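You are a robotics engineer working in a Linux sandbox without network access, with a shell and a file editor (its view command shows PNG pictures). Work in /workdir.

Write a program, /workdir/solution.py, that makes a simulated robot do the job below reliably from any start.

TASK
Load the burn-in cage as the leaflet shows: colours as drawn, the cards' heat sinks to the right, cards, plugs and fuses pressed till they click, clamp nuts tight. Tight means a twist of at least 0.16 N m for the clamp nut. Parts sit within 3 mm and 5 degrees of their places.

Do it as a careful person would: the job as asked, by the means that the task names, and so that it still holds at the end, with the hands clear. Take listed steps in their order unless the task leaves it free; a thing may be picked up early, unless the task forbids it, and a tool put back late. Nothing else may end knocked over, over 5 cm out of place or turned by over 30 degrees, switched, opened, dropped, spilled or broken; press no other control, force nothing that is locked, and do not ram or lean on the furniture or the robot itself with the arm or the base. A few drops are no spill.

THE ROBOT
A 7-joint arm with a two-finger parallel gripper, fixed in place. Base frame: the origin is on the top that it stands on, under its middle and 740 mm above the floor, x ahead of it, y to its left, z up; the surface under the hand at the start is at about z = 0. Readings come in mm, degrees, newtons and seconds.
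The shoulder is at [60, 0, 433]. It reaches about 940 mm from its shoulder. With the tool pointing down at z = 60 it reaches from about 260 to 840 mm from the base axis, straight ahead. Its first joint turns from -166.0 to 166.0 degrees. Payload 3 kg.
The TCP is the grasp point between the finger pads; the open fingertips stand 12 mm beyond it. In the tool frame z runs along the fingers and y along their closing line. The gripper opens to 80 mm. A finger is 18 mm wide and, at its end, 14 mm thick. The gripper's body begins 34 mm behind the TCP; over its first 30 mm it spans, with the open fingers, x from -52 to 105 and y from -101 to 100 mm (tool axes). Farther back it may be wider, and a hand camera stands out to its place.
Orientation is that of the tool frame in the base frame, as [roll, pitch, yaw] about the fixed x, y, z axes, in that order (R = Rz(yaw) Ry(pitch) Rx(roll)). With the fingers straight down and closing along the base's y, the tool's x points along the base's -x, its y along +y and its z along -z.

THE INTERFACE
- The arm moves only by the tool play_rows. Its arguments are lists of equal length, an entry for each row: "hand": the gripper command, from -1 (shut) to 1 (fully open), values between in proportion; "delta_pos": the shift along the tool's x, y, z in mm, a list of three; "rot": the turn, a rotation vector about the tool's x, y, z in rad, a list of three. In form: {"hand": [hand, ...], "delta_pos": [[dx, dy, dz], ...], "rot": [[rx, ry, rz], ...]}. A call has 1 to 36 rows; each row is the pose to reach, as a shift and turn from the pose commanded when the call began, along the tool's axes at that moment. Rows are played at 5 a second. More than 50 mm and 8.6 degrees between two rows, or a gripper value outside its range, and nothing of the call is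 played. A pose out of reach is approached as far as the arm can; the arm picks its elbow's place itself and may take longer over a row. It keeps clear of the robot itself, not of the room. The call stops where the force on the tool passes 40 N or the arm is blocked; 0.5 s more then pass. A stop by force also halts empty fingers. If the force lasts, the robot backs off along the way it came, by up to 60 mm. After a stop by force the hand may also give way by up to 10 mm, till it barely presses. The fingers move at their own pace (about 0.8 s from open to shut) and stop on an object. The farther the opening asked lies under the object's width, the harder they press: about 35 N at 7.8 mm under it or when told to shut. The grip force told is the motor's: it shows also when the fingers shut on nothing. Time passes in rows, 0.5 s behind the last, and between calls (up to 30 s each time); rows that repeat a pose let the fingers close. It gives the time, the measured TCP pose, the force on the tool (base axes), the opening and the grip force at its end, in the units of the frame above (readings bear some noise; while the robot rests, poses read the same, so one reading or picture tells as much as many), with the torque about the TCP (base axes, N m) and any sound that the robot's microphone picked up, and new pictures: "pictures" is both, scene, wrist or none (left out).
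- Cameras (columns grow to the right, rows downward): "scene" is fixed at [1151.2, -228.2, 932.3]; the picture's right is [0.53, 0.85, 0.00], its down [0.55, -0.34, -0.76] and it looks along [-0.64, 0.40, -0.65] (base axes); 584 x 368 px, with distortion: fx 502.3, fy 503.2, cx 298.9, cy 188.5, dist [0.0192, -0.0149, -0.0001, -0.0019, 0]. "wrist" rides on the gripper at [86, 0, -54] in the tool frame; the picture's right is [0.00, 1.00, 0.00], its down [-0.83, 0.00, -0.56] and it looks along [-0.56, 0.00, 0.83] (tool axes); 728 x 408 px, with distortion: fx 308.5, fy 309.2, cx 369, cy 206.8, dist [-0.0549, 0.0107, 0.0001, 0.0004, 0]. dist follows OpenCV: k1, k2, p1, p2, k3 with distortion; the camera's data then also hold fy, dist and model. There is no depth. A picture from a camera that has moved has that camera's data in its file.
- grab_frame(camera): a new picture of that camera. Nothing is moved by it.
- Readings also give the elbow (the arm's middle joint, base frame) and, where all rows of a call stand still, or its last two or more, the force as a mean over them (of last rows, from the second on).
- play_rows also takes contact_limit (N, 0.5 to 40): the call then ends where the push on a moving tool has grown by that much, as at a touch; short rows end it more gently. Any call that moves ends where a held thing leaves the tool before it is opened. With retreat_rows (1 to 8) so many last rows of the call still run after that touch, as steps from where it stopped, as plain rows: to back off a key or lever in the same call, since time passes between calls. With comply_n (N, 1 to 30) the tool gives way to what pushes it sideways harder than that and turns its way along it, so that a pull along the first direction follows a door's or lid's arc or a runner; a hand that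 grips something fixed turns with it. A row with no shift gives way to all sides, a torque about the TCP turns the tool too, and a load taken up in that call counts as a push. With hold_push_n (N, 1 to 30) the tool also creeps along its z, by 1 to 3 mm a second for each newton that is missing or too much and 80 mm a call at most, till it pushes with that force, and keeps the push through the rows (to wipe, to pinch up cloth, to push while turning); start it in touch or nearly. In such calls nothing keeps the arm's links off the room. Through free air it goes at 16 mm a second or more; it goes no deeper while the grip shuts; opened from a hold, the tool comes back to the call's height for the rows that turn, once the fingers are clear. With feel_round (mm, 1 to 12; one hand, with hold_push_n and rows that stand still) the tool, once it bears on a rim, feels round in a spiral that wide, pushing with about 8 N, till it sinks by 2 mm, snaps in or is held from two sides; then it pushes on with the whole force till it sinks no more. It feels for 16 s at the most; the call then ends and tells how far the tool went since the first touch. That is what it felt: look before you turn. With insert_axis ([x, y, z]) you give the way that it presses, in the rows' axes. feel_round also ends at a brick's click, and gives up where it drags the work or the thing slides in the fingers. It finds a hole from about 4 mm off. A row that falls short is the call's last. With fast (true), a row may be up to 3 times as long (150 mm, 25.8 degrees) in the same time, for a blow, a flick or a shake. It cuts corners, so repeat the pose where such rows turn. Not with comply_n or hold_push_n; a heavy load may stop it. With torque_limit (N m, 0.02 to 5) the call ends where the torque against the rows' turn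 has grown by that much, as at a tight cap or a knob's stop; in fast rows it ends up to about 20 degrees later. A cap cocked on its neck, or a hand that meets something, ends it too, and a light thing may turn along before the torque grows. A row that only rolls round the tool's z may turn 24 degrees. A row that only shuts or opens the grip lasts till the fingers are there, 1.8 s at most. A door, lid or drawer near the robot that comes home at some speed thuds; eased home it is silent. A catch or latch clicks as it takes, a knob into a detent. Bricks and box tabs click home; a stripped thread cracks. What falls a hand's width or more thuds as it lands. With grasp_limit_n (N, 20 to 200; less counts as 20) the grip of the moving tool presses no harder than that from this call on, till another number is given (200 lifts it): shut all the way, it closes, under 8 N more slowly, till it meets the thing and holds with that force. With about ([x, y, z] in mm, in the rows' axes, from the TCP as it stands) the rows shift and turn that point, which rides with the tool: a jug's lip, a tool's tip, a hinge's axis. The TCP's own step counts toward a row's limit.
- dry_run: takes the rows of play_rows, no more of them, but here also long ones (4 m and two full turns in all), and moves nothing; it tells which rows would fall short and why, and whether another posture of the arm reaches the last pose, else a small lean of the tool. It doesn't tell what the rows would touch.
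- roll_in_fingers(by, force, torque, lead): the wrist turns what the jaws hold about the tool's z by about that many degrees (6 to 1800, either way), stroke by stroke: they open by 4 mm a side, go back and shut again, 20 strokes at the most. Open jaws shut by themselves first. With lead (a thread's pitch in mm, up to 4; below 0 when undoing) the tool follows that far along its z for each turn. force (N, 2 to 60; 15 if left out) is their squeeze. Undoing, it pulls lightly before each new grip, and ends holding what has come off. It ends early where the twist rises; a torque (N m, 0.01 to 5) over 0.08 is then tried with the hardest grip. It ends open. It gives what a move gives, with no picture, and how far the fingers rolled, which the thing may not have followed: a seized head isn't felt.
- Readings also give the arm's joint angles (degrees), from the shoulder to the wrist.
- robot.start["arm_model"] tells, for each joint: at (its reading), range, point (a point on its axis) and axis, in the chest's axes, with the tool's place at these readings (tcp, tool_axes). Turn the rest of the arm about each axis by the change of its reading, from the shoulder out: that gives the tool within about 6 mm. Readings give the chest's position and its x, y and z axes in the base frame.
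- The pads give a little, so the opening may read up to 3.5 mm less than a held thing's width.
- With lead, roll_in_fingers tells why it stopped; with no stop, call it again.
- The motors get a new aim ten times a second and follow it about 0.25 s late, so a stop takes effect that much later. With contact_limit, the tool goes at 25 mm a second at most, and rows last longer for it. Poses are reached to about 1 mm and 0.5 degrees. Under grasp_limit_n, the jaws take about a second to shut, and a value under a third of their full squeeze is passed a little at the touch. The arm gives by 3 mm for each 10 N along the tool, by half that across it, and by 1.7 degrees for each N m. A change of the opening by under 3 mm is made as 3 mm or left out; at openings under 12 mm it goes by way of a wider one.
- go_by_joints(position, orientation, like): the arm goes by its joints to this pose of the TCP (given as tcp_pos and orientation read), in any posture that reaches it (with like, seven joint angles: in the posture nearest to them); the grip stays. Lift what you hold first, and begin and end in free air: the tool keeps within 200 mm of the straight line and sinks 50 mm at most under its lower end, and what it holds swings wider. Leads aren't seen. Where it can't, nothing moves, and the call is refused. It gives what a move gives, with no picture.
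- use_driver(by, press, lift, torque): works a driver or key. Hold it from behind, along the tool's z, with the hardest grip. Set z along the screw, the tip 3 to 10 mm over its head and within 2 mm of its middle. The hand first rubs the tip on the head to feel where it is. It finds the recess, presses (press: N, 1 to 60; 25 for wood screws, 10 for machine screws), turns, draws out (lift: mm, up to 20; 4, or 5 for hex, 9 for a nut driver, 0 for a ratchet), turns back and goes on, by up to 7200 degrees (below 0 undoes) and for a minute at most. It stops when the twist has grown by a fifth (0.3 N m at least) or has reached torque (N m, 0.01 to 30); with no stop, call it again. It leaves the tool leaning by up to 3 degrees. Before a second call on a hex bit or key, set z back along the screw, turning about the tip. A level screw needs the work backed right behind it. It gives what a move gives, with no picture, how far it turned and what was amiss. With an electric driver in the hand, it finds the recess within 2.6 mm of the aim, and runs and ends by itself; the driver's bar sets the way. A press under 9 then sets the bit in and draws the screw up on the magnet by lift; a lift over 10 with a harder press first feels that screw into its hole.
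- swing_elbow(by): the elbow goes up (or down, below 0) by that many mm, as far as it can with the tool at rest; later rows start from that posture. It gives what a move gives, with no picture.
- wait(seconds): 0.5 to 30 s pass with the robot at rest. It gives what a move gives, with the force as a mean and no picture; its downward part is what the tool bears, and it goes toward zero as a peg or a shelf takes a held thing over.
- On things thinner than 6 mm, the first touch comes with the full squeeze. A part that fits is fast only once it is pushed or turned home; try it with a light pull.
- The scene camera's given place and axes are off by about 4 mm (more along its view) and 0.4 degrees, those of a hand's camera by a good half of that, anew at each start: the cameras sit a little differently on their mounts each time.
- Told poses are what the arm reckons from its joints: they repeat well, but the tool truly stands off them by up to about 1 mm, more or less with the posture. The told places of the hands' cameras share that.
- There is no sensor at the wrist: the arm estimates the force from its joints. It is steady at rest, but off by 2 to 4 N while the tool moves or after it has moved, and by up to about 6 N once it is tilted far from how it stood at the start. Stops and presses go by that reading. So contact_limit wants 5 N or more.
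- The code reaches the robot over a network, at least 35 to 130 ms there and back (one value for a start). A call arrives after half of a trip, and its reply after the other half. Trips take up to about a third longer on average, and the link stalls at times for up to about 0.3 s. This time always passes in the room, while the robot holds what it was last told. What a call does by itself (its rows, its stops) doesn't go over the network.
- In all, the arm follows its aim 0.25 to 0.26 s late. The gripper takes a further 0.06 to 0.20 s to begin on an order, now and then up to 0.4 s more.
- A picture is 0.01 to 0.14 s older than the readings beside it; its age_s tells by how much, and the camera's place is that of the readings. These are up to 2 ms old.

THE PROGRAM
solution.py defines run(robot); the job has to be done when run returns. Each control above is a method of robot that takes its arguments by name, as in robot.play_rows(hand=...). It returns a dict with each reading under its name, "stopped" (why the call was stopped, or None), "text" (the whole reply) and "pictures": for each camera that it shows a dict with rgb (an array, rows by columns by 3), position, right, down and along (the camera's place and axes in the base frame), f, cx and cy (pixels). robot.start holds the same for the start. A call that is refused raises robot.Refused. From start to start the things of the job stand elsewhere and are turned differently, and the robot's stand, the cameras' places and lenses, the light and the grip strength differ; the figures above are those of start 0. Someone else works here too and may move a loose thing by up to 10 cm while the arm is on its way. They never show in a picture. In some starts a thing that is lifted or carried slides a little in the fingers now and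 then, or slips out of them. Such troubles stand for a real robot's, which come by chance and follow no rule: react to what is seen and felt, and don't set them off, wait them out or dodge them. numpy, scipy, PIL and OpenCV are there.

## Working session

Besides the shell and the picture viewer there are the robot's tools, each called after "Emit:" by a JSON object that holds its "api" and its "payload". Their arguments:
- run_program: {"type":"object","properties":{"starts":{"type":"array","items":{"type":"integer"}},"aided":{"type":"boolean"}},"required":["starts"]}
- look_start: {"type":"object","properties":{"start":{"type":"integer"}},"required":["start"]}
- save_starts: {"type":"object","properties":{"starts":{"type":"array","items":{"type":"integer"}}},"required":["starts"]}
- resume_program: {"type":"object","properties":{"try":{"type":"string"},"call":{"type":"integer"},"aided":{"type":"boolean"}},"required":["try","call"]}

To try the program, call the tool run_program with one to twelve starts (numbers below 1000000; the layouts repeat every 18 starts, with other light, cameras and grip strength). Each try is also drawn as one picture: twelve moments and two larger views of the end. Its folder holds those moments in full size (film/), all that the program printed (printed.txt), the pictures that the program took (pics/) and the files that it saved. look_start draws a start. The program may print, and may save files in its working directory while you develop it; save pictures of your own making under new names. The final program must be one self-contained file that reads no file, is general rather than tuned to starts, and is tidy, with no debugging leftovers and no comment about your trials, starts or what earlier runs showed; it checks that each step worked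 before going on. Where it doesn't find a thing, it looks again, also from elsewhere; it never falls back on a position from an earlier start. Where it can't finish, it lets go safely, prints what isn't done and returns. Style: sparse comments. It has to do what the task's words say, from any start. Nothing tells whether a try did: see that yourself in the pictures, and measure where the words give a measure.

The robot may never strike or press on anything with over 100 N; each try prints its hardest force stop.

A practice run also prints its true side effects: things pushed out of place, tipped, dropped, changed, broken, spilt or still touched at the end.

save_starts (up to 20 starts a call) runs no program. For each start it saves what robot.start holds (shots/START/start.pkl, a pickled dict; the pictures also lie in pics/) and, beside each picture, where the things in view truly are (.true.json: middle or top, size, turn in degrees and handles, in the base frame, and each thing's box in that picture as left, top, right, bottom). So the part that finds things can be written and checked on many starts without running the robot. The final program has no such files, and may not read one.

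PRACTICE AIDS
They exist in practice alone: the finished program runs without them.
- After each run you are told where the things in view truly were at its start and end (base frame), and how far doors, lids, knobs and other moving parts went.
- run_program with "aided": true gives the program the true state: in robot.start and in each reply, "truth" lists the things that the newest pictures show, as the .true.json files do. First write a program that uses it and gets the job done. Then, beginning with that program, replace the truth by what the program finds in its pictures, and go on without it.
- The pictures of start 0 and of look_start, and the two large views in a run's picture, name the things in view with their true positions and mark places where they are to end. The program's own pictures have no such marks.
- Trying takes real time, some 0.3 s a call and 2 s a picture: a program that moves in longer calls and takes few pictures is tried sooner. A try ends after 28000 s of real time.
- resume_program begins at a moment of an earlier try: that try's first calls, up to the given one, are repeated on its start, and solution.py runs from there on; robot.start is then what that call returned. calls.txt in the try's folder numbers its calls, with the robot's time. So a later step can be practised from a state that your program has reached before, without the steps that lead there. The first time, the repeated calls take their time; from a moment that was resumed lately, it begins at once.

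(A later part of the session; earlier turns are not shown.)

View /workdir/v/a.png

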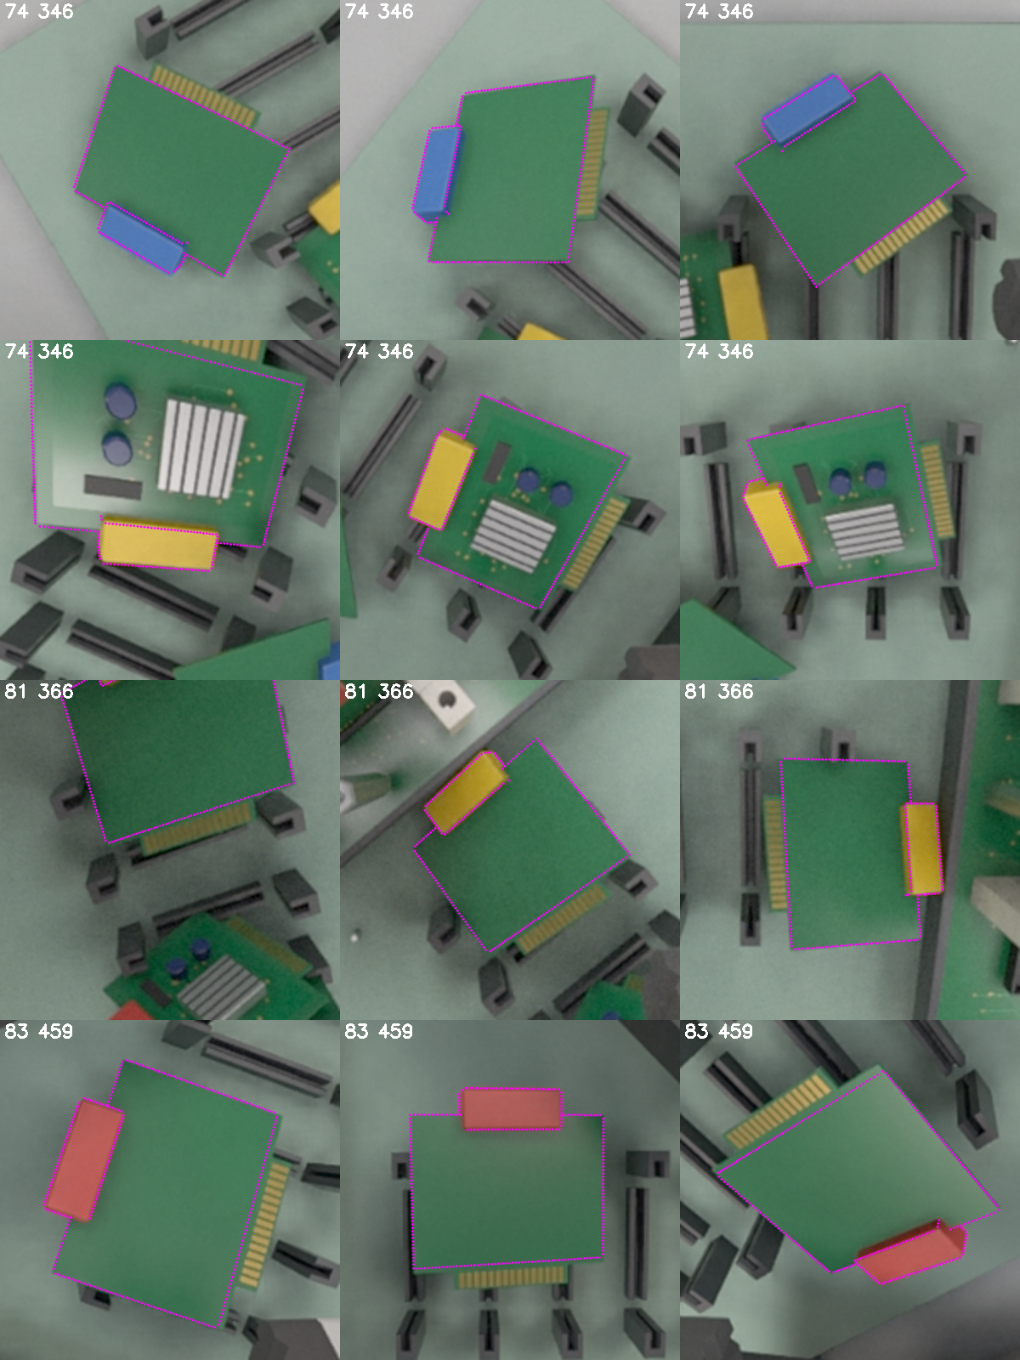

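```bash
cd /workdir && ls && wc -l src/*.py && cat build.py && cat hook.py
```

```text
build.py
d1.py
d10.py
d11.py
d12.py
d13.py
d14.py
d15.py
d16.py
d17.py
d18.py
d19.py
d2.py
d20.py
d21.py
d22.py
d3.py
d4.py
d5.py
d6.py
d7.py
d8.py
d9.py
dev.py
e1.py
e2.py
e3.py
e4.py
e5.py
ed.py
ev_board.py
ev_find.py
ev_holds.pkl
ev_holds.py
ev_plan.py
ev_sits.py
fallen.pkl
gcases.pkl
holds.pkl
hook.py
k1.py
kits.pkl
lib0.py
lint.py
m1.py
m2.py
m3.py
m4.py
mk_fallen.py
mk_holds.py
mont.py
nt.sh
pics
runs
sh_holds.py
shots
solution.py
src
src_bak1
src_bak2
start0
sub.py
t1.py
tools.py
tr.sh
v
v1.py
why.py
x_arm.py
x_drop.py
   104 src/a_geometry.py
   279 src/b_vision.py
   117 src/c_body.py
   214 src/d_kit.py
   264 src/e_arm.py
   166 src/f_find.py
   211 src/g1_parts.py
    95 src/g2_cards.py
   207 src/h_plan.py
   417 src/i_job.py
  2074 total
import sys,glob,pickle,base64
s=''.join(open(f).read() for f in sorted(glob.glob('/workdir/src/*.py')))+open('/workdir/hook.py').read()
if len(sys.argv)>2:
    st=pickle.load(open(f'/workdir/runs/{sys.argv[1]}/states.pkl','rb'))[0][int(sys.argv[2])]
    s+=f'_STATE,_FIRST={base64.b64encode(pickle.dumps(st))!r},{sys.argv[2]}\n'
for f in sys.argv[3:]: s+=open(f).read()
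open('/workdir/solution.py','w').write(s); compile(s,'s','exec')


import pickle as _pickle, time as _time, base64 as _b64, traceback as _tb
np.set_printoptions(suppress=True, precision=2, linewidth=220)
_KINDS = {k.label: k for k in [GUIDE, FUSE, BAR, NUT, *CARDS.values(), *PLUGS.values()]}
class _Spy:
    def __init__(s, robot):
        s._r, s.Refused, s.start, s.log, s.states, s.bases = robot, robot.Refused, dict(robot.start), [], {}, {}
        if 'arm_model' not in s.start:
            s.start['arm_model'] = dict(range=[[-164.0, 164.0], [-99.0, 99.0], [-164.0, 164.0], [6.0, 174.0], [-164.0, 164.0], [-33.0, 179.0], [-209.0, 119.0]], point=[[60., 0, 0]])
        s.log.append(('start', {}, s._lean(s.start))); s.f = open('trace.txt', 'w'); s.arm = None; s.n = _FIRST
    def _lean(s, r):
        r = dict(r); r['pictures'] = {k: {a: (cv2.imencode('.png', b)[1] if a == 'rgb' else b) for a, b in p.items()} for k, p in (r.get('pictures') or {}).items()}
        return r
    def __getattr__(s, name):
        def call(**kw):
            s.n += 1
            try: r = getattr(s._r, name)(**kw)
            except s.Refused as e:
                s.log.append((name, kw, str(e))); print(s.n, name, 'REFUSED', e, file=s.f, flush=True); raise
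            s.log.append((name, kw, s._lean(r)))
            a = s.arm
            if a and r.get('pictures'): s.bases[s.n] = (len(s.log) - 1, _dump(a))
            if 'tcp_pos' in r:
                P = (a.base if a else np.eye(4)) @ tool_pose(r)
                extra = [l for l in r['text'].split('\n') if not l.startswith(('chest', 'elbow', 'joints allow', 'tcp_pos', 'orientation', 'time', 'contact_force', 'torque', 'opening', 'grip_force', 'joint angles', 'mean force', 'pictures', 'truth'))]
                opts = {k: v for k, v in kw.items() if k not in ('hand', 'delta_pos', 'rot', 'position', 'orientation', 'like')}
                print(s.n, name[:4], f"t{r['time']:.0f}", P[:3, 3].round(1), 'F', np.round((a.base[:3, :3] if a else np.eye(3)) @ r['contact_force'], 0), 'o', r['opening'], 'q', np.round(r['joint angles']).astype(int), opts or '', '; '.join(extra)[:300], file=s.f, flush=True)
                if r.get('truth') and a and r.get('pictures') and a.parts:
                    things = r['truth']['things'] if isinstance(r['truth'], dict) and 'things' in r['truth'] else r['truth']
                    try:
                        t = min(things, key=lambda t: norm(apply(a.base, t['centre']) - P[:3, 3]))
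                        print('  T', t['name'], apply(a.base, t['centre']).round(1), round(wrap(t['yaw'] + heading(a.base[:, 0]))), t['tilt'], file=s.f, flush=True)
                    except Exception as e: print('  T?', e, file=s.f)
            return r
        return call
    def note(s, *a):
        print('#', *a, file=s.f, flush=True)
def note(*a):
    if a[0] == 'TROUBLE': print('!', _SPY.n, a[1])
    if _SPY: _SPY.note(*a)
def describe(st):
    T = st.tool; return f"{T[:3,3].round().astype(int).tolist()} yaw{heading(np.cross(T[:3,1],Z)*-1):.0f} lean{np.degrees(np.arcsin(-T[2,0])):.0f}/{np.degrees(np.arcsin(T[2,1])):.0f} w{st.grip.width:.0f}+{st.opening-st.grip.width:.0f} c{st.cost:.1f}"
def _dump(a):
    d = {k: v for k, v in vars(a).items() if k not in ('robot', 'reading', 'parts', 'held')}
    d['parts'] = [{**vars(p), 'kind': p.kind.label} for p in a.parts]
    d['held'] = a.parts.index(a.held) if a.held in a.parts else None
    return copy.deepcopy(d)
def _load(a, d):
    d = dict(d); parts = []
    for v in d.pop('parts'):
        p = Part(_KINDS[v['kind']], v['pose']); vars(p).update({**v, 'kind': p.kind}); parts.append(p)
    held = d.pop('held'); vars(a).update(d); a.parts = parts; a.held = None if held is None else parts[held]
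def checkpoint(job):
    _SPY.states[_SPY.n] = dict(arm=_dump(job.arm), todo=[(k.label, s) for k, s in job.todo], lodged=job.arm.parts.index(job.lodged) if job.lodged else None)
    note('CHECKPOINT', _SPY.n, 'step', 19 - len(job.todo))
def restore(job):
    if _STATE:
        d = _pickle.loads(_b64.b64decode(_STATE)); _load(job.arm, d['arm']); job.todo = [(_KINDS[k], s) for k, s in d['todo']]
        job.arm.fixtures['cage'] = CAGE_BOXES; job.lodged = None if d.get('lodged') is None else job.arm.parts[d['lodged']]
_SPY = None
_Arm_init = Arm.__init__
def _init(self, robot):
    _Arm_init(self, robot)
    if isinstance(robot, _Spy): robot.arm = self
Arm.__init__ = _init
_run = run
def run(robot):
    global _SPY
    _SPY = _Spy(robot); t = _time.process_time()
    try: _run(_SPY)
    except Exception: print(_tb.format_exc()[-(900 if 'subset done' not in _tb.format_exc() else 12):])
    finally:
        _SPY.f.close(); _pickle.dump(_SPY.log, open('log.pkl', 'wb')); _pickle.dump((_SPY.states, _SPY.bases), open('states.pkl', 'wb')); print('calls', _SPY.n, 'cpu', round(_time.process_time() - t))
_STATE, _FIRST = None, 0
```

```bash
cd /workdir && cat src/i_job.py
```

```text
# ---------------------------------------------------------------- the job

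NUT_TORQUE, NUT_PITCH = 0.28, 0.8
MOST_MOVES, MOST_MISHAPS = 20, 4
WINDOW = (-520, 520, -320, 240)
ROUND = [(-340, -10), (-210, -10), (-290, 130), (-120, 150), (60, 215), (200, 150), (350, 130), (400, -70), (270, -110), (170, -60)]
WIDER_ROUND = [(-440, 60), (-330, 40), (-400, -170), (-240, -170), (-70, -190), (-50, 0), (50, 60), (100, -190), (180, 0), (300, 30),
               (320, -210), (460, -130), (460, 100), (280, 190)]


class Job:
    def __init__(self, robot):
        self.arm = Arm(robot)
        self.todo = None
        self.way_back, self.lodged, self.felt_empty = None, None, False

    # -- looking round

    def sweep(self, places, **options):
        views = (self.arm.look_at(np.array([x, y, 15.0]), 250, **options) for x, y in places)
        return [view for view in views if view]

    def views_of(self, point, sides=(90, 270)):
        views = (self.arm.look_at(point, 230, side + np.array(both_ways(25, 50))) for side in sides)
        return [view for view in views if view]

    def prepare(self):
        arm = self.arm
        views = locate_kit(arm) + self.sweep(ROUND, square=3)
        self.todo = seats(*self.read_leaflet(views))
        self.take_stock(views)
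        stored = [part for part in arm.parts if not part.askew]
        arm.fixtures["holders"] = np.array([B for part in stored for B in holder_boxes(part)]).reshape(-1, 4, 4)
        del arm.fixtures["unknown"]

    def read_leaflet(self, views):
        arm, sheet = self.arm, find_leaflet(views)
        for x in (100, -50, 250, -200):
            if sheet is None:
                views = views + self.sweep([(x, 230)], yaws=(60, 90, 120, 240, 270, 300))
                sheet = find_leaflet(views)
        if sheet is None:
            raise Trouble("the leaflet was not found")
        arm.fixtures["leaflet"] = leaflet_boxes(sheet)
        readings = [found for found in (read_colours(view, sheet) for view in views) if found]
        for distance, leans in ((230, (-15, 0)), (260, (0, 15)), (210, (-30, -15)), (300, (15, 0, -15))):
            view = arm.look_at(apply(sheet, DRAWING_AT), distance, range(30, 151, 15), leans, square=1)
            found = view and read_colours(view, sheet)
            if found in readings:
                return found
            readings += [found] if found else []
        if not readings:
            raise Trouble("the leaflet could not be read")
        return max(readings, key=readings.count)

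    def loose(self, kind):
        return [part for part in self.arm.parts if part.kind is kind and not part.seated]

    def missing(self):
        wanted = collections.Counter(kind for kind, _ in self.todo)
        return [kind for kind in wanted for _ in range(wanted[kind] - len(self.loose(kind)))]

    def take_stock(self, views=None):
        """Finds all loose parts anew, and looks from more places if one of them does not show."""
        arm, views = self.arm, views or self.sweep(ROUND, square=3)
        arm.parts = [part for part in arm.parts if part.seated] + [self.lodged] * bool(self.lodged)
        for places in ([], WIDER_ROUND):
            if self.missing():
                views = views + self.sweep(places, leans=(-15, -30, 0))
                arm.parts += find_parts(self.missing(), views, WINDOW, arm.parts, arm.fixtures["leaflet"])
                for kind in self.missing():
                    arm.parts += self.find_fallen_card(kind, views) if kind.name == "card" else []
        arm.fixtures["clutter"] = find_clutter(views, arm.parts)
        note("stock", len(arm.parts), *[f"{p.kind.label[0] + p.kind.name[0]}{p.pose[:3, 3].round().astype(int).tolist()}{p.score:.2f}".replace(' ', '') for p in arm.parts if not p.seated])

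    def find_fallen_card(self, kind, views):
        arm = self.arm
        for handle in Clues(kind, views, arm.parts, arm.fixtures).handles(WINDOW, 2):
            part = fit_fallen_card(kind, handle, views + self.views_of(handle, (90, 210, 330)), arm.parts, arm.fixtures)
            note("fallen", kind.label, handle, part.pose[:3, 3], part.pose[2, :3], round(part.score, 2))
            if part.score > 0.55:
                return [part]
        return []

    def sight(self, part, views):
        """Refits a part that lies under the camera and tells how far its pose changed."""
        blockers = blockers_near(self.arm.parts, part.pose, part)
        pose, share = fit_resting(part.kind, part.pose, views, blockers)
        if share < 0.7:
            farther = fit_resting(part.kind, part.pose, views, blockers, (20, 14, 10, 6, 4, 3, 2))
            pose, share = farther if farther[1] > share + 0.2 else (pose, share)
        change = gap(pose, part.pose)
        note("sight", part.kind.label, pose[:3, 3], np.array(change), round(share, 2))
        if share < 0.42:
            raise Trouble(f"the {part.kind.label} is not where it was")
        part.pose = pose
        return change

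    def sits(self, kind, seat, heights, views):
        """The height at which these views show a part of this kind in its place, or None."""
        blockers = [p.blocker for p in self.arm.parts if p.seated]
        fits = [fit_part(kind, up(height, seat), views, (1, 1, 1, 1.5, 1.5, 1.5), (5, 3, 2, 2), blockers) for height in heights]
        pose, share = max(fits, key=lambda found: found[1])
        aside, height = norm((pose - seat)[:2, 3]), (pose - seat)[2, 3]
        note("sits", kind.label, (pose - seat)[:3, 3], rotation_of(inverse(seat) @ pose), round(share, 2))
        if share > 0.6 and aside < 2.8 and min(heights) - 2.5 < height < max(heights) + 2.5 and gap(pose, seat)[1] < 5:
            return height
        return None

    # -- picking up

    def pick(self, part, take):
        """Takes a part; gives up without a touch, for a new plan, if it lies otherwise than was planned for."""
        arm, offset = self.arm, inverse(part.pose) @ take.tool
        arm.travel(backed(arm.headroom(take.tool, take.joints, (70, 60)), take.tool), take.joints)
        arm.width = max(take.opening, 50)
        views = [arm.look()]
        distance, angle = self.sight(part, views)
        if distance > 2.5 or angle > 6 and part.kind is not NUT:
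            return False
        arm.width = take.opening
        views.append(arm.look(backed(50 if part.askew else 26, part.pose @ offset)))
        self.sight(part, views)
        tool = part.pose @ offset
        arm.failures.append(tool)
        if not arm.line(tool, 5, contact_limit=7):
            if arm.pose[2, 3] > tool[2, 3] + 1.6:
                raise Trouble(f"the fingers met something at the {part.kind.label}")
            arm.line(tool)
        if not max(take.grip.width - 3.6, 0.3) < arm.grip(0) < take.grip.width + 1.5:
            arm.grip(take.opening)
            raise Trouble(f"the {part.kind.label} was not gripped well")
        miss = inverse(arm.pose) @ tool
        arm.held, arm.held_width = part, arm.reading["opening"]
        arm.hold = take.grip.pose @ inverse(nudge(np.r_[miss[0, 3], 0, miss[2, 3], 0, rotation_of(miss)[1], 0]))
        back = Stance(take.grip, tool @ inverse(take.grip.pose), take.joints, take.opening, 0.0)
        self.way_back = None if part.askew else Move(0, None, back, back.pose)
        if part.askew and not arm.line(backed(30, arm.aim), 5, 0, contact_limit=18) and not arm.line(up(30, arm.aim), 5, 0, contact_limit=18):
            self.let_go(take.opening, self.held_pose())
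            raise Trouble(f"the {part.kind.label} is stuck")
        self.rise(part.kind.clear + 40, part.kind.clear + 20)
        arm.failures.pop()
        return True

    def rise(self, height, least=None):
        """Goes straight up, slowly at first; as little as least will do where the arm is cramped."""
        arm = self.arm
        height = arm.headroom(arm.aim, arm.joints, np.linspace(least or height, height, 3))
        heights = [h for h in (3, 8, 15, 25, 40, 60, 80, 100, 125) if h < height] + [height]
        if not arm.play([(up if arm.held else backed)(h, arm.aim) for h in heights]):
            raise Trouble("the hand was stopped on its way up")

    def check_hold(self, view):
        arm = self.arm
        hold, share = fit_held(arm.held.kind, arm.hold, view)
        note("hold", arm.held.kind.label, (inverse(hold) @ arm.hold @ (0, 0, 8, 1))[[0, 2]] - (0, 8), round(rotation_of(inverse(hold) @ arm.hold)[1], 1), round(share, 2))
        if share > 0.45:
            arm.hold = hold

    # -- setting down

    def held_pose(self):
        return self.arm.pose @ inverse(self.arm.hold)

    def let_go(self, opening, pose):
        arm = self.arm
        arm.grip(opening)
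        arm.held.pose, arm.held = pose, None

    def set_down(self, move, leeway=4.0):
        """Lowers the held part till it touches; a card that is let go on its edge then tips over."""
        arm, put = self.arm, move.put
        tipping = gap(put.pose, move.rest)[1] > 30 and arm.held.kind.name == "card"
        clear = 12 + arm.held.kind.clear * (move is self.way_back)
        height = arm.headroom(put.pose @ arm.hold, put.joints, (clear + 35, clear + 20))
        arm.travel(up(height, put.pose) @ arm.hold, put.joints)
        self.check_hold(arm.look())
        arm.line(up(clear, put.pose) @ arm.hold, 15, 0)
        for _ in range(2):
            arm.line(up(-2.5, put.pose) @ arm.hold, 2, contact_limit=5)
            landed = self.held_pose()
            note("set down", landed[:3, 3] - put.pose[:3, 3])
            if landed[2, 3] < put.pose[2, 3] + leeway + 8 * tipping:
                self.let_go(80 if tipping else put.opening, shift(*(landed - put.pose)[:2, 3]) @ move.rest)
                return self.rise(60 if tipping else 45, 30)
        self.rise(clear + 20)
        raise Trouble("something lies where a part was to be set down")

    def true_seat(self, view, seat):
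        """The seat as this view of the board shows it."""
        arm = self.arm
        view = view.without([apply(self.held_pose(), arm.held.kind.shape.corners)] if arm.held else [])
        origin, _, share = fit_board([view], (1, 1, 0.4, 0.02, 0.02, 0.3), (4, 3, 2, 2), [p.blocker for p in arm.parts if p.seated])
        note("board", (origin @ seat - seat)[:3, 3], rotation_of(origin)[2].round(2), round(share, 2))
        return origin @ seat if share > 0.4 else seat

    def set_in(self, put, seat):
        """Lowers the held part into its place, drives it home where the grip allows, lets go and rises."""
        arm, part, kind = self.arm, self.arm.held, self.arm.held.kind
        release = put.pose[2, 3] - seat[2, 3]
        turned, target = inverse(up(release, seat)) @ put.pose, seat
        lowest, entered = (release, release + 2) if release > kind.proud + 1 else (kind.proud - 4, kind.entered)

        def tool(height):
            return up(height, target) @ turned @ arm.hold

        def height():
            return self.held_pose()[2, 3] - target[2, 3]

        arm.travel(tool(arm.headroom(tool(0), put.joints, kind.clear + np.array([55, 40, 20]))), put.joints)
        arm.failures.append(put.tool)
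        view, clicks = arm.look(), arm.clicks
        self.check_hold(view)
        target = self.true_seat(view, seat)
        for attempt in range(5):
            view = arm.look(tool(kind.clear + 12), 15)
            self.check_hold(view)
            target = self.true_seat(view, seat)
            distance, angle = gap(arm.hold, put.grip.pose)
            if (distance > 3 or angle > 4) and not stance(arm, Grip(arm.hold, put.grip.width, 0, True), put.pose, arm.obstacles()):
                raise Trouble(f"the {kind.label} has slid too far in the fingers")
            arm.line(tool(kind.clear + 4), 5)
            arm.line(tool(lowest), 2, contact_limit=7)
            note("set in", kind.label, (self.held_pose() - target)[:3, 3])
            if attempt and entered < height() < kind.clear + 2:
                arm.play([arm.aim] * 3, hold_push_n=8, feel_round=1.0 + attempt, insert_axis=(-arm.aim[2, :3]).tolist())
                note("felt", (self.held_pose() - target)[:3, 3])
            if height() < entered + 0.15 * attempt:
                break
        else:
            raise Trouble(f"the {kind.label} did not go in")
        arm.failures.pop()
        if kind.clicks and release < 1 and arm.clicks == clicks:
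            arm.line(up(-11 - height(), arm.aim), 1.5, 0, contact_limit=25)
            note("pushed", height(), arm.clicks - clicks)
        part.home = arm.clicks > clicks and height() < 2 if kind.clicks else kind is not NUT
        if kind is NUT:
            arm.held = None
            return self.tighten(part)
        self.let_go(put.opening, up(height(), seat) @ turned)
        self.rise(28)

    def press(self, part, seat):
        """Presses a part that has been set in with the shut fingers till it clicks."""
        arm, clicks, depth = self.arm, self.arm.clicks, np.inf
        top = (part.kind.boxes[:, 2, 3] + part.kind.boxes[:, 3, 2]).max()
        clear = max(part.kind.proud, (part.pose - seat)[2, 3]) + 10
        for spot in np.outer((0, -6, 6), X if part.kind is FUSE else Y):
            obstacles, options = arm.obstacles(without=part), []
            for yaw, lean in itertools.product(range(0, 360, 15), both_ways(8, 16)):
                grip = Grip(hand_down(spot + (top + 12 + abs(lean) / 8) * Z, yaw, lean), 0, abs(lean) / 3, True)
                options.append(stance(arm, grip, seat, obstacles, gap(seat @ grip.pose, arm.aim)[1] / 20))
            way = cheapest(options)
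            if not way:
                continue
            note("press way", describe(way))
            arm.grip(0)
            if np.any(np.array(gap(up(clear, way.tool), arm.aim)) > (50, 10)):
                arm.travel(up(clear + 25, way.tool), way.joints)
            arm.line(up(clear, way.tool), 10)
            for force in (10, 22, 35):
                arm.line(up(-15, way.tool), 1.5, 0, contact_limit=force)
                depth = arm.pose[2, 3] - way.tool[2, 3]
                note("press", force, round(depth, 1), arm.clicks - clicks)
                if arm.clicks > clicks or depth < -3 or depth > part.kind.proud + 4 and force > 20:
                    break
            self.rise(35)
            if arm.clicks > clicks or not -3 < depth < part.kind.proud + 4:
                break
        self.felt_empty = depth < -3
        if not -3 < depth < (2.5 if arm.clicks > clicks else 1):
            raise Trouble(f"the {part.kind.label} did not click home")
        part.home = True

    def reach_round(self, part):
        """Brings the open fingers round a nut that sits on its stud."""
        arm = self.arm
        way = taking(arm, NUT, NUT.grips[0], part.pose, arm.obstacles(without=part))
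        if not way:
            raise Trouble("a nut on its stud is out of reach")
        arm.travel(up(50, way.tool), way.joints)
        arm.width = way.opening
        if not arm.line(way.tool, 5, contact_limit=7):
            raise Trouble("the fingers met something at a nut")

    def tighten(self, part):
        arm = self.arm
        for _ in range(4):
            arm.call("roll_in_fingers", by=1800, force=20, torque=NUT_TORQUE, lead=NUT_PITCH)
            arm.aim, arm.width = arm.pose, arm.reading["opening"]
            note("rolled", arm.reading["fingers rolled"], arm.pose[2, 3].round(1), arm.reading["stopped"])
            part.home = "torque asked for" in arm.reading["text"]
            if part.home:
                break
        self.rise(35)
        if not part.home:
            raise Trouble("a nut did not come tight")

    # -- the steps

    def plan(self):
        """The next move for one of the like steps that are due, which becomes the first; fallen parts go first."""
        for step in [step for step in self.todo if step[0].name == self.todo[0][0].name]:
            kind, seat = step
            parts = self.loose(kind)
            fallen = [p for p in parts if inside(p.pose[:3, 3], BOARD_EDGE) > -15 or kind.name == "card" and p.askew]
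            for choice in (fallen, [p for p in parts if p not in fallen]):
                part, move = choose_move(self.arm, choice, seat)
                if move:
                    note("move", kind.label, round(move.cost), describe(move.take), describe(move.put))
                    self.todo.sort(key=lambda other: other is not step)
                    return part, move
        raise Trouble(f"no {self.todo[0][0].label} was found within reach")

    def advance(self):
        """Makes one move toward a step's end and tells whether the step is done."""
        arm, part, self.lodged = self.arm, self.lodged, None
        if not part:
            part, move = self.plan()
            if not self.pick(part, move.take):
                return False
            if move.rest is not None:
                self.set_down(move)
                if part.kind.name == "card":
                    self.take_stock()
                return False
            self.set_in(move.put, self.todo[0][1])
        kind, seat = self.todo[0]
        if kind.clicks and not part.home:
            self.press(part, seat)
        if kind is NUT and not part.home:
            self.reach_round(part)
            self.tighten(part)
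        part.pose = seat
        view = arm.look(up(arm.headroom(arm.aim, arm.joints, (45, 30, 15)), arm.aim))
        if self.sits(kind, seat, [0], [view]) is None and self.sits(kind, seat, [0], self.views_of(seat[:3, 3])) is None:
            raise Trouble(f"the {kind.label} does not sit right")
        part.seated = True
        return True

    def put_away(self):
        """Sets the held part down where it was taken or else in a free place."""
        arm = self.arm
        moves = Planner(arm, arm.held, None).ways_to_lay_down(Grip(arm.hold, arm.held_width, 0, False))
        for move, leeway in zip([self.way_back] * bool(self.way_back) + moves, (4, 8, 15, 25)):
            with contextlib.suppress(Trouble):
                return self.set_down(move, leeway)
            if not arm.held or arm.slipped:
                break
        raise Trouble("a part could not be set down")

    def free_hand(self):
        """Rises with open fingers, after setting down what they still hold."""
        arm = self.arm
        arm.aim = arm.pose
        if arm.slipped:
            self.let_go(arm.held_width + 8, arm.held.pose)
        least = arm.held.kind.clear + 20 if arm.held and arm.pose[2, 3] < 160 else 20
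        self.rise(np.clip(190 - arm.aim[2, 3], least, 90), least)
        if arm.held:
            self.put_away()
            self.rise(40, 10)
        arm.grip(80)

    def recover(self):
        """Finds out anew where the parts are; the one at work may be in its place already."""
        kind, seat = self.todo[0]
        self.free_hand()
        height = self.sits(kind, seat, {0, kind.proud, *kind.releases}, self.views_of(seat[:3, 3]))
        self.lodged, self.felt_empty = None if height is None or self.felt_empty else Part(kind, up(height, seat)), False
        self.take_stock()

    def do_step(self):
        mishaps, troubled = 0, False
        for _ in range(MOST_MOVES):
            try:
                if troubled:
                    self.recover()
                troubled = False
                checkpoint(self)
                if self.advance():
                    return
            except Trouble as trouble:
                note("TROUBLE", trouble)
                mishaps, troubled = mishaps + 1, True
                if mishaps > MOST_MISHAPS:
                    raise
        raise Trouble(f"the {self.todo[0][0].label} could not be brought to its place")

    def work(self):
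        for attempts_left in (2, 1, 0) if self.todo is None else ():
            try:
                self.prepare()
                break
            except Trouble:
                if not attempts_left:
                    raise
                self.free_hand()
        while self.todo:
            self.do_step()
            del self.todo[0]


def run(robot):
    job = Job(robot)
    restore(job)
    try:
        job.work()
        print("The cage is loaded.")
    except Trouble as trouble:
        undone = ", ".join(kind.label for kind, _ in job.todo) if job.todo else "all steps"
        print(f"Stopped because {trouble}. Not done: {undone}.")
    for _ in range(2):
        with contextlib.suppress(Trouble):
            return job.free_hand()
```

```bash
cd /workdir && cat src/a_geometry.py src/b_vision.py
```

```text
"""Loads the burn-in cage as its leaflet shows: guides, cards, plugs, fuses, bar, nuts.

Lengths are in mm, angles in degrees. Poses are 4 x 4 matrices. The kit frame lies on the
table under the middle of the cage's board: x to the right, y toward the leaflet, z up.
"""
import collections
import contextlib
import copy
import functools
import itertools

import cv2
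import numpy as np
from scipy.ndimage import gaussian_filter, maximum_filter
from scipy.spatial.transform import Rotation

X, Y, Z = np.eye(3)


# ---------------------------------------------------------------- poses

def shift(x=0.0, y=0.0, z=0.0):
    T = np.eye(4)
    T[:3, 3] = x, y, z
    return T


def twist(vector):
    """A turn given as a rotation vector in degrees."""
    T = np.eye(4)
    T[:3, :3] = cv2.Rodrigues(np.radians(np.asarray(vector, float)))[0]
    return T


def turn(axis, degrees):
    return twist(axis * degrees)


def nudge(six):
    return shift(*six[:3]) @ twist(six[3:6])


def inverse(T):
    out = np.eye(4)
    out[:3, :3] = T[:3, :3].T
    out[:3, 3] = -T[:3, :3].T @ T[:3, 3]
    return out


def apply(T, points):
    return np.asarray(points, float) @ T[:3, :3].T + T[:3, 3]


def rotation_of(T):
    return np.degrees(Rotation.from_matrix(T[:3, :3]).as_rotvec())


def heading(vector):
    return float(np.degrees(np.arctan2(vector[1], vector[0])))


def wrap(angle, period=360.0):
    return (angle + period / 2) % period - period / 2


def unit(v):
    return v / (np.linalg.norm(v, axis=-1, keepdims=True) + 1e-12)


def norm(v):
    return float(np.linalg.norm(v))


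def gap(A, B):
    """Distance and angle between two poses."""
    return norm(A[:3, 3] - B[:3, 3]), norm(rotation_of(inverse(A) @ B))


def blend(A, B, t):
    T = A @ twist(rotation_of(inverse(A) @ B) * t)
    T[:3, 3] = A[:3, 3] + (B[:3, 3] - A[:3, 3]) * t
    return T


def tool_pose(reading):
    T = shift(*reading["tcp_pos"])
    T[:3, :3] = Rotation.from_euler("xyz", reading["orientation"], degrees=True).as_matrix()
    return T


def up(height, pose):
    return shift(z=height) @ pose


def backed(height, tool):
    """The tool drawn back on the steepest way that runs along its pads."""
    return shift(*unit(Z - tool[:3, 1] * tool[2, 1]) * height) @ tool


def hand_down(point, yaw, lean=0.0):
    """Fingers down, the camera looking toward yaw; a lean above 0 lowers the camera's side."""
    return shift(*point) @ turn(Z, yaw) @ turn(Y, 180.0 - lean)


# ---------------------------------------------------------------- pictures and model fitting

class View:
    """A picture with its camera's pose in the frame that the caller works in."""

    def __init__(self, picture, pose, tool=None, opening=80.0, gain=1.0):
        self.rgb = picture["rgb"].astype(np.float32) * np.float32(gain)
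        self.pose, self.tool, self.opening = pose, tool, opening
        self.focal = np.array([picture["f"], picture.get("fy", picture["f"])], float)
        self.centre = np.array([picture["cx"], picture["cy"]], float)
        self.dist = np.array(picture.get("dist", np.zeros(5)), float)
        self.size = np.array(self.rgb.shape[1::-1])
        self.maps = {}
        self.free = np.ones(self.rgb.shape[:2], np.uint8)
        if tool is not None:
            self.hide_fingers()

    @staticmethod
    def told_pose(picture):
        u, _, v = np.linalg.svd(np.array([picture[k] for k in ("right", "down", "along")], float).T)
        T = shift(*picture["position"])
        T[:3, :3] = u @ v
        return T

    def hide_fingers(self):
        half = self.opening / 2
        pad = [(x, half + y, z) for x in (-10, 10) for y in (-1, 15.5) for z in (-8, 13)]
        shank = [(x, half + y, z) for x in (-12, 12) for y, z in ((8, -7), (16, -7), (12, -35), (28, -22), (28, -35))]
        for part, side in itertools.product((pad, shank), (1, -1)):
            uv = self.project(apply(self.tool, np.array(part) * (1, side, 1)))
            cv2.fillConvexPoly(self.free, cv2.convexHull(np.round(uv).astype(np.int32)), 0)

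    def hide_box(self, B):
        pixels = np.stack(np.meshgrid(*(np.arange(1.5, n, 4) for n in self.size)), -1)
        rays, eye = self.rays(pixels) @ B[:3, :3] + 1e-9, (self.pose[:3, 3] - B[:3, 3]) @ B[:3, :3]
        near, far = (-np.sign(rays) * B[3, :3] - eye) / rays, (np.sign(rays) * B[3, :3] - eye) / rays
        missed = (near.max(1).clip(0) > far.min(1)).reshape(pixels.shape[:2]).astype(np.uint8)
        self.free &= cv2.resize(cv2.erode(missed, None), tuple(map(int, self.size)), interpolation=cv2.INTER_NEAREST)

    def without(self, groups):
        """A copy in which the hull of each group of points is hidden."""
        other = copy.copy(self)
        other.free = self.free.copy()
        for points in groups:
            if ((points - self.pose[:3, 3]) @ self.pose[:3, 2]).min() > 20:
                cv2.fillConvexPoly(other.free, cv2.convexHull(np.round(self.project(points)).astype(np.int32)), 0)
        other.free = cv2.erode(other.free, np.ones((5, 5), np.uint8))
        return other

    def project(self, points, pose=None):
        pose = self.pose if pose is None else pose
        q = (np.asarray(points, float) - pose[:3, 3]) @ pose[:3, :3]
        x, y = (np.clip(q[..., k] / np.maximum(q[..., 2], 1.0), -2.5, 2.5) for k in (0, 1))
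        k1, k2, p1, p2, k3 = self.dist
        r2 = x * x + y * y
        g = 1 + r2 * (k1 + r2 * (k2 + r2 * k3))
        u = x * g + 2 * p1 * x * y + p2 * (r2 + 2 * x * x)
        v = y * g + p1 * (r2 + 2 * y * y) + 2 * p2 * x * y
        return np.stack([u, v], -1) * self.focal + self.centre

    def rays(self, uv):
        K = np.array([[self.focal[0], 0, self.centre[0]], [0, self.focal[1], self.centre[1]], [0, 0, 1]])
        flat = cv2.undistortPoints(np.asarray(uv, float).reshape(-1, 1, 2), K, self.dist).reshape(-1, 2)
        return np.c_[flat, np.ones(len(flat))] @ self.pose[:3, :3].T

    def shows(self, uv, margin=3):
        inside = np.all((uv >= margin) & (uv <= self.size - 1 - margin), -1)
        ij = np.clip(np.round(uv), 0, self.size - 1).astype(int)
        return inside & (self.free[ij[..., 1], ij[..., 0]] > 0)

    def map(self, tint):
        """A grey picture in which things of this tint stand out bright."""
        if tint not in self.maps:
            grey = np.ascontiguousarray(self.rgb @ np.array(CONTRASTS[tint], np.float32))
            self.maps[tint] = cv2.GaussianBlur(grey, (0, 0), 1.0) if tint in ("cream", "white") else grey
        return self.maps[tint]

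    def purity(self, colour):
        """A colour's contrast as a share of the brightness, which shading leaves alone."""
        if (colour, "purity") not in self.maps:
            self.maps[colour, "purity"] = cv2.GaussianBlur(self.map(colour) / (self.rgb.sum(2) + 20), (0, 0), 0.8)
        return self.maps[colour, "purity"]

    def mask(self, tint):
        """How surely each pixel has this tint, from 0 to 1."""
        tint = {"white": "cream", "steel": "light"}.get(tint, tint)
        if (tint, "mask") not in self.maps:
            red, green, blue = cv2.split(cv2.GaussianBlur(self.rgb, (0, 0), 0.8))
            total = red + green + blue + 20
            verdure = (green - (red + blue) / 2) / (green + 8)
            if tint in ("light", "dark"):
                small = np.clip(cv2.resize(total, None, fx=0.25, fy=0.25, interpolation=cv2.INTER_AREA) / 3, 0, 255)
                around = 3.0 * cv2.resize(cv2.medianBlur(small.astype(np.uint8), 31), total.shape[::-1])
            masks = {
                "red": lambda: ramp((red - green) / total, 0.2, 0.3),
                "yellow": lambda: ramp((green - blue) / total, 0.12, 0.2) * ramp((red - green) / total, 0, 0.03),
                "blue": lambda: ramp((blue - red) / total, 0.14, 0.24),
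                "cream": lambda: ramp((red - blue) / total, 0, 0.02) * ramp((red - blue) / total, 0.2, 0.12) * ramp(total, 130, 220),
                "light": lambda: ramp(total / around, 1.0, 1.2) * ramp(verdure, 0.1, 0.05),
                "dark": lambda: ramp(total / around, 0.9, 0.65) * ramp(verdure, 0.12, 0.07),
                "green": lambda: ramp(verdure, 0.25, 0.4),
                "mat": lambda: ramp(verdure, 0.04, 0.13)}
            self.maps[tint, "mask"] = masks[tint]().astype(np.float32)
        return self.maps[tint, "mask"]


COLOURS, UNTINTED, FAINT = ("red", "yellow", "blue"), ("any", "other"), ("white", "cream", "steel")
CONTRASTS = {
    "dark": (0.6, -1.0, 0.0), "green": (-0.9, 1.0, 0.0), "hole": (-0.2, -0.2, -0.2), "light": (0.4, 0.0, 0.3),
    "red": (0.8, -0.9, 0.0), "yellow": (0.45, 0.35, -0.9), "blue": (-0.45, -0.45, 0.9),
    "cream": (1.1, -0.2, -0.8), "white": (1.1, -0.2, -0.8), "metal": (1.0, -1.1, 0.4), "steel": (0.4, 0.0, 0.3),
}


def ramp(values, zero, one):
    return np.clip((values - zero) / (one - zero), 0, 1)


def sample(image, uv):
    uv = np.asarray(uv, np.float32)
    grid = uv.reshape(-1, uv.shape[-2], 2)
    out = cv2.remap(image, grid, None, cv2.INTER_LINEAR, borderMode=cv2.BORDER_REPLICATE)
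    return out.reshape(uv.shape[:-1] + image.shape[2:])


def rectangle(x, y, half_x, half_y):
    return [(x - half_x, y - half_y), (x + half_x, y - half_y), (x + half_x, y + half_y), (x - half_x, y + half_y)]


def circle(x, y, radius, sides=12):
    return [(x + radius * np.cos(a), y + radius * np.sin(a)) for a in np.arange(sides) * 2 * np.pi / sides]


class Shape:
    """Convex prisms whose faces carry the name of the contrast that they show in."""

    def __init__(self):
        self.corners = np.zeros((0, 3))
        self.faces, self.tints, self.edges, self.solids, self.roundings = [], [], [], [], []

    def add(self, outline, z0, z1, top=None, sides=None, bottom=None, solid=True, pose=np.eye(4), rounding=0.0):
        n, c, f = len(outline), len(self.corners), len(self.faces)
        points = [(x, y, z) for z in (z0, z1) for x, y in outline]
        self.corners = np.vstack([self.corners, apply(pose, points)])
        for i in range(n):
            j = (i + 1) % n
            self.faces.append((c + i, c + j, c + n + j))
            self.edges += [(c + i, c + j, f + i, f + n + 1), (c + n + i, c + n + j, f + i, f + n),
                           (c + j, c + n + j, f + i, f + j)]
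        self.faces += [(c + n, c + n + 1, c + n + 2), (c + 2, c + 1, c)]
        self.tints += [sides] * n + [top, bottom]
        self.roundings += [rounding] * (n + 2)
        if solid:
            self.solids.append(slice(f, f + n + 2))
        return self

    def without(self, tint):
        other = copy.copy(self)
        other.tints = [None if name == tint else name for name in self.tints]
        return other

    def planes(self, corners):
        a, b, c = corners[np.array(self.faces).T]
        normals = unit(np.cross(b - a, c - a))
        return normals, np.sum(normals * a, 1)

    def hides(self, corners, points, eye):
        normals, offsets = self.planes(corners)
        hidden = np.zeros(len(points), bool)
        for part in self.solids:
            depth = offsets[part] - 0.15 - points @ normals[part].T
            rate = (eye - points) @ normals[part].T
            t = depth / np.where(np.abs(rate) < 1e-9, 1e-9, rate)
            enter = np.where(rate < 0, t, 0).max(1).clip(0)
            hidden |= enter < np.where(rate >= 0, t, 1).min(1).clip(None, 1)
        return hidden

    def outline(self, corners, view, eye_pose, spacing):
        """Points on the borders of the tinted faces that face the camera."""
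        eye = eye_pose[:3, 3]
        normals, offsets = self.planes(corners)
        facing = normals @ eye - offsets > 0
        pixels = view.project(corners, eye_pose)
        found = []
        for i, j, f, g in self.edges:
            for a, b in ((f, g), (g, f)):
                if facing[a] and self.tints[a] and not (facing[b] and self.tints[b] == self.tints[a]):
                    count = int(np.clip(norm(pixels[i] - pixels[j]) / spacing, 1, 60))
                    out = unit(normals[b] - normals[a] * (normals[a] @ normals[b]))
                    inset = 0 * out
                    if self.roundings[a] and not facing[b]:
                        both = normals[a] + normals[b]
                        side = unit(np.cross(corners[j] - corners[i], corners[i] - eye))
                        inset = self.roundings[a] * (side * np.sign(side @ both) - both)
                    found += [(i, j, t, out, inset, self.tints[a]) for t in (np.arange(count) + 1) / (count + 1)]
        return [np.array(column) for column in zip(*found)]


class Edges:
    """The model's border points in one view, matched with the picture's edges."""

    def __init__(self, shape, corners, view, eye_pose, reach, blockers=(), spacing=4.0):
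        self.view, self.expected, self.count = view, 0, 0
        found = shape.outline(corners, view, eye_pose, spacing)
        if not found:
            return
        self.i, self.j, self.t, out, self.inset, tint = found
        points = self.points(corners)
        uv = view.project(points, eye_pose)
        along = unit(view.project(points + 0.3 * unit(corners[self.j] - corners[self.i]), eye_pose) - uv)
        normal = along[:, ::-1] * (1, -1)
        normal *= np.sign(np.sum(normal * (view.project(points + 0.3 * out, eye_pose) - uv), 1))[:, None]
        seen = view.shows(uv + 2 * normal) & view.shows(uv - 2 * normal)
        for other, its_corners in [(shape, corners), *blockers]:
            seen &= ~other.hides(its_corners, points - self.inset, eye_pose[:3, 3])
        steps = np.arange(-reach - 1.5, reach + 1.6, 0.5)
        lines = uv[:, None] + steps[:, None] * normal[:, None]
        fall = np.zeros((len(uv), len(steps) - 4), np.float32)
        possible = np.ones(fall.shape, bool)
        for name in set(tint):
            mine, plain = tint == name, name in UNTINTED or name in FAINT and reach <= 3
            image = view.rgb if plain else view.map(name)
            profile = sum(sample(image, lines[mine] + s * along[mine, None]) for s in (-1, 0, 1)) / 3
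            change = profile[:, :-4] - profile[:, 4:]
            fall[mine] = np.linalg.norm(change, axis=-1) / 2.5 if plain else change
            if name in COLOURS:
                within, beyond = (sample(view.purity(name), lines[mine, 2:-2] + s * normal[mine, None]) for s in (-2.5, 2.5))
                possible[mine] = (within > 0.06) & (beyond < 0.75 * within)
        seen &= ~np.isin(tint, UNTINTED) | (reach <= 4)
        steps, rows = steps[2:-2], np.arange(len(uv))
        peaks = (fall[:, 1:-1] >= fall[:, :-2]) & (fall[:, 1:-1] > fall[:, 2:]) & possible[:, 1:-1]
        best = np.argmax(peaks * fall[:, 1:-1] / (1 + (steps[1:-1] / reach) ** 2), 1) + 1
        a, b, c = (fall[rows, best + k] for k in (-1, 0, 1))
        offset = steps[best] + 0.25 * np.clip((a - c) / np.minimum(a - 2 * b + c, -1e-6), -1, 1)
        keep = seen & peaks[rows, best - 1] & (b > 4)
        worth = np.where(np.isin(tint, COLOURS), 1.0, 0.5)
        self.expected, self.count, self.worth = worth[seen].sum(), int(keep.sum()), worth[keep]
        self.i, self.j, self.t, self.inset, self.normal = (a[keep] for a in (self.i, self.j, self.t, self.inset, normal))
        self.target = (uv + offset[:, None] * normal)[keep]
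        self.weight = np.clip(b[keep] / 18, 0, 1)

    def points(self, corners):
        return corners[self.i] + self.t[:, None] * (corners[self.j] - corners[self.i]) + self.inset

    def misses(self, corners, eye_pose):
        return np.sum((self.view.project(self.points(corners), eye_pose) - self.target) * self.normal, 1)


def fit(shape, views, state, spread, reaches, blockers=()):
    """Fits numbers x, which are about 0 within spread, to the views' edges.

    state(x) gives the shape's corners and the views' camera poses. Returns x and the share of
    the model's visible border that lies on an edge.
    """
    spread = np.asarray(spread, float)
    x, share = np.zeros(len(spread)), 0.0
    for reach in reaches:
        corners, eyes = state(x)
        matches = [Edges(shape, corners, v, eye, reach, blockers) for v, eye in zip(views, eyes)]
        if sum(m.count for m in matches) < 8:
            return x, 0.0

        def misses(x):
            corners, eyes = state(x)
            return np.concatenate([m.misses(corners, eye) for m, eye in zip(matches, eyes) if m.count])

        strength = np.concatenate([m.weight for m in matches if m.count])
        r = misses(x)
        J = np.stack([(misses(x + 0.01 * e) - r) / 0.01 for e in np.eye(len(x))], 1)
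        step = np.zeros(len(x))
        for scale in np.geomspace(reach, max(0.15 * reach, 0.5), 5):
            w = strength / (1 + ((r + J @ step) / scale) ** 2) ** 2 / max(1.0, scale)
            step = -np.linalg.solve((J.T * w) @ J + np.diag(spread ** -2), (J.T * w) @ r + x / spread ** 2)
        x = x + step
        worth = np.concatenate([m.worth for m in matches if m.count])
        share = float(worth[np.abs(r + J @ step) < 1.0].sum() / sum(m.expected for m in matches))
    return x, share
```

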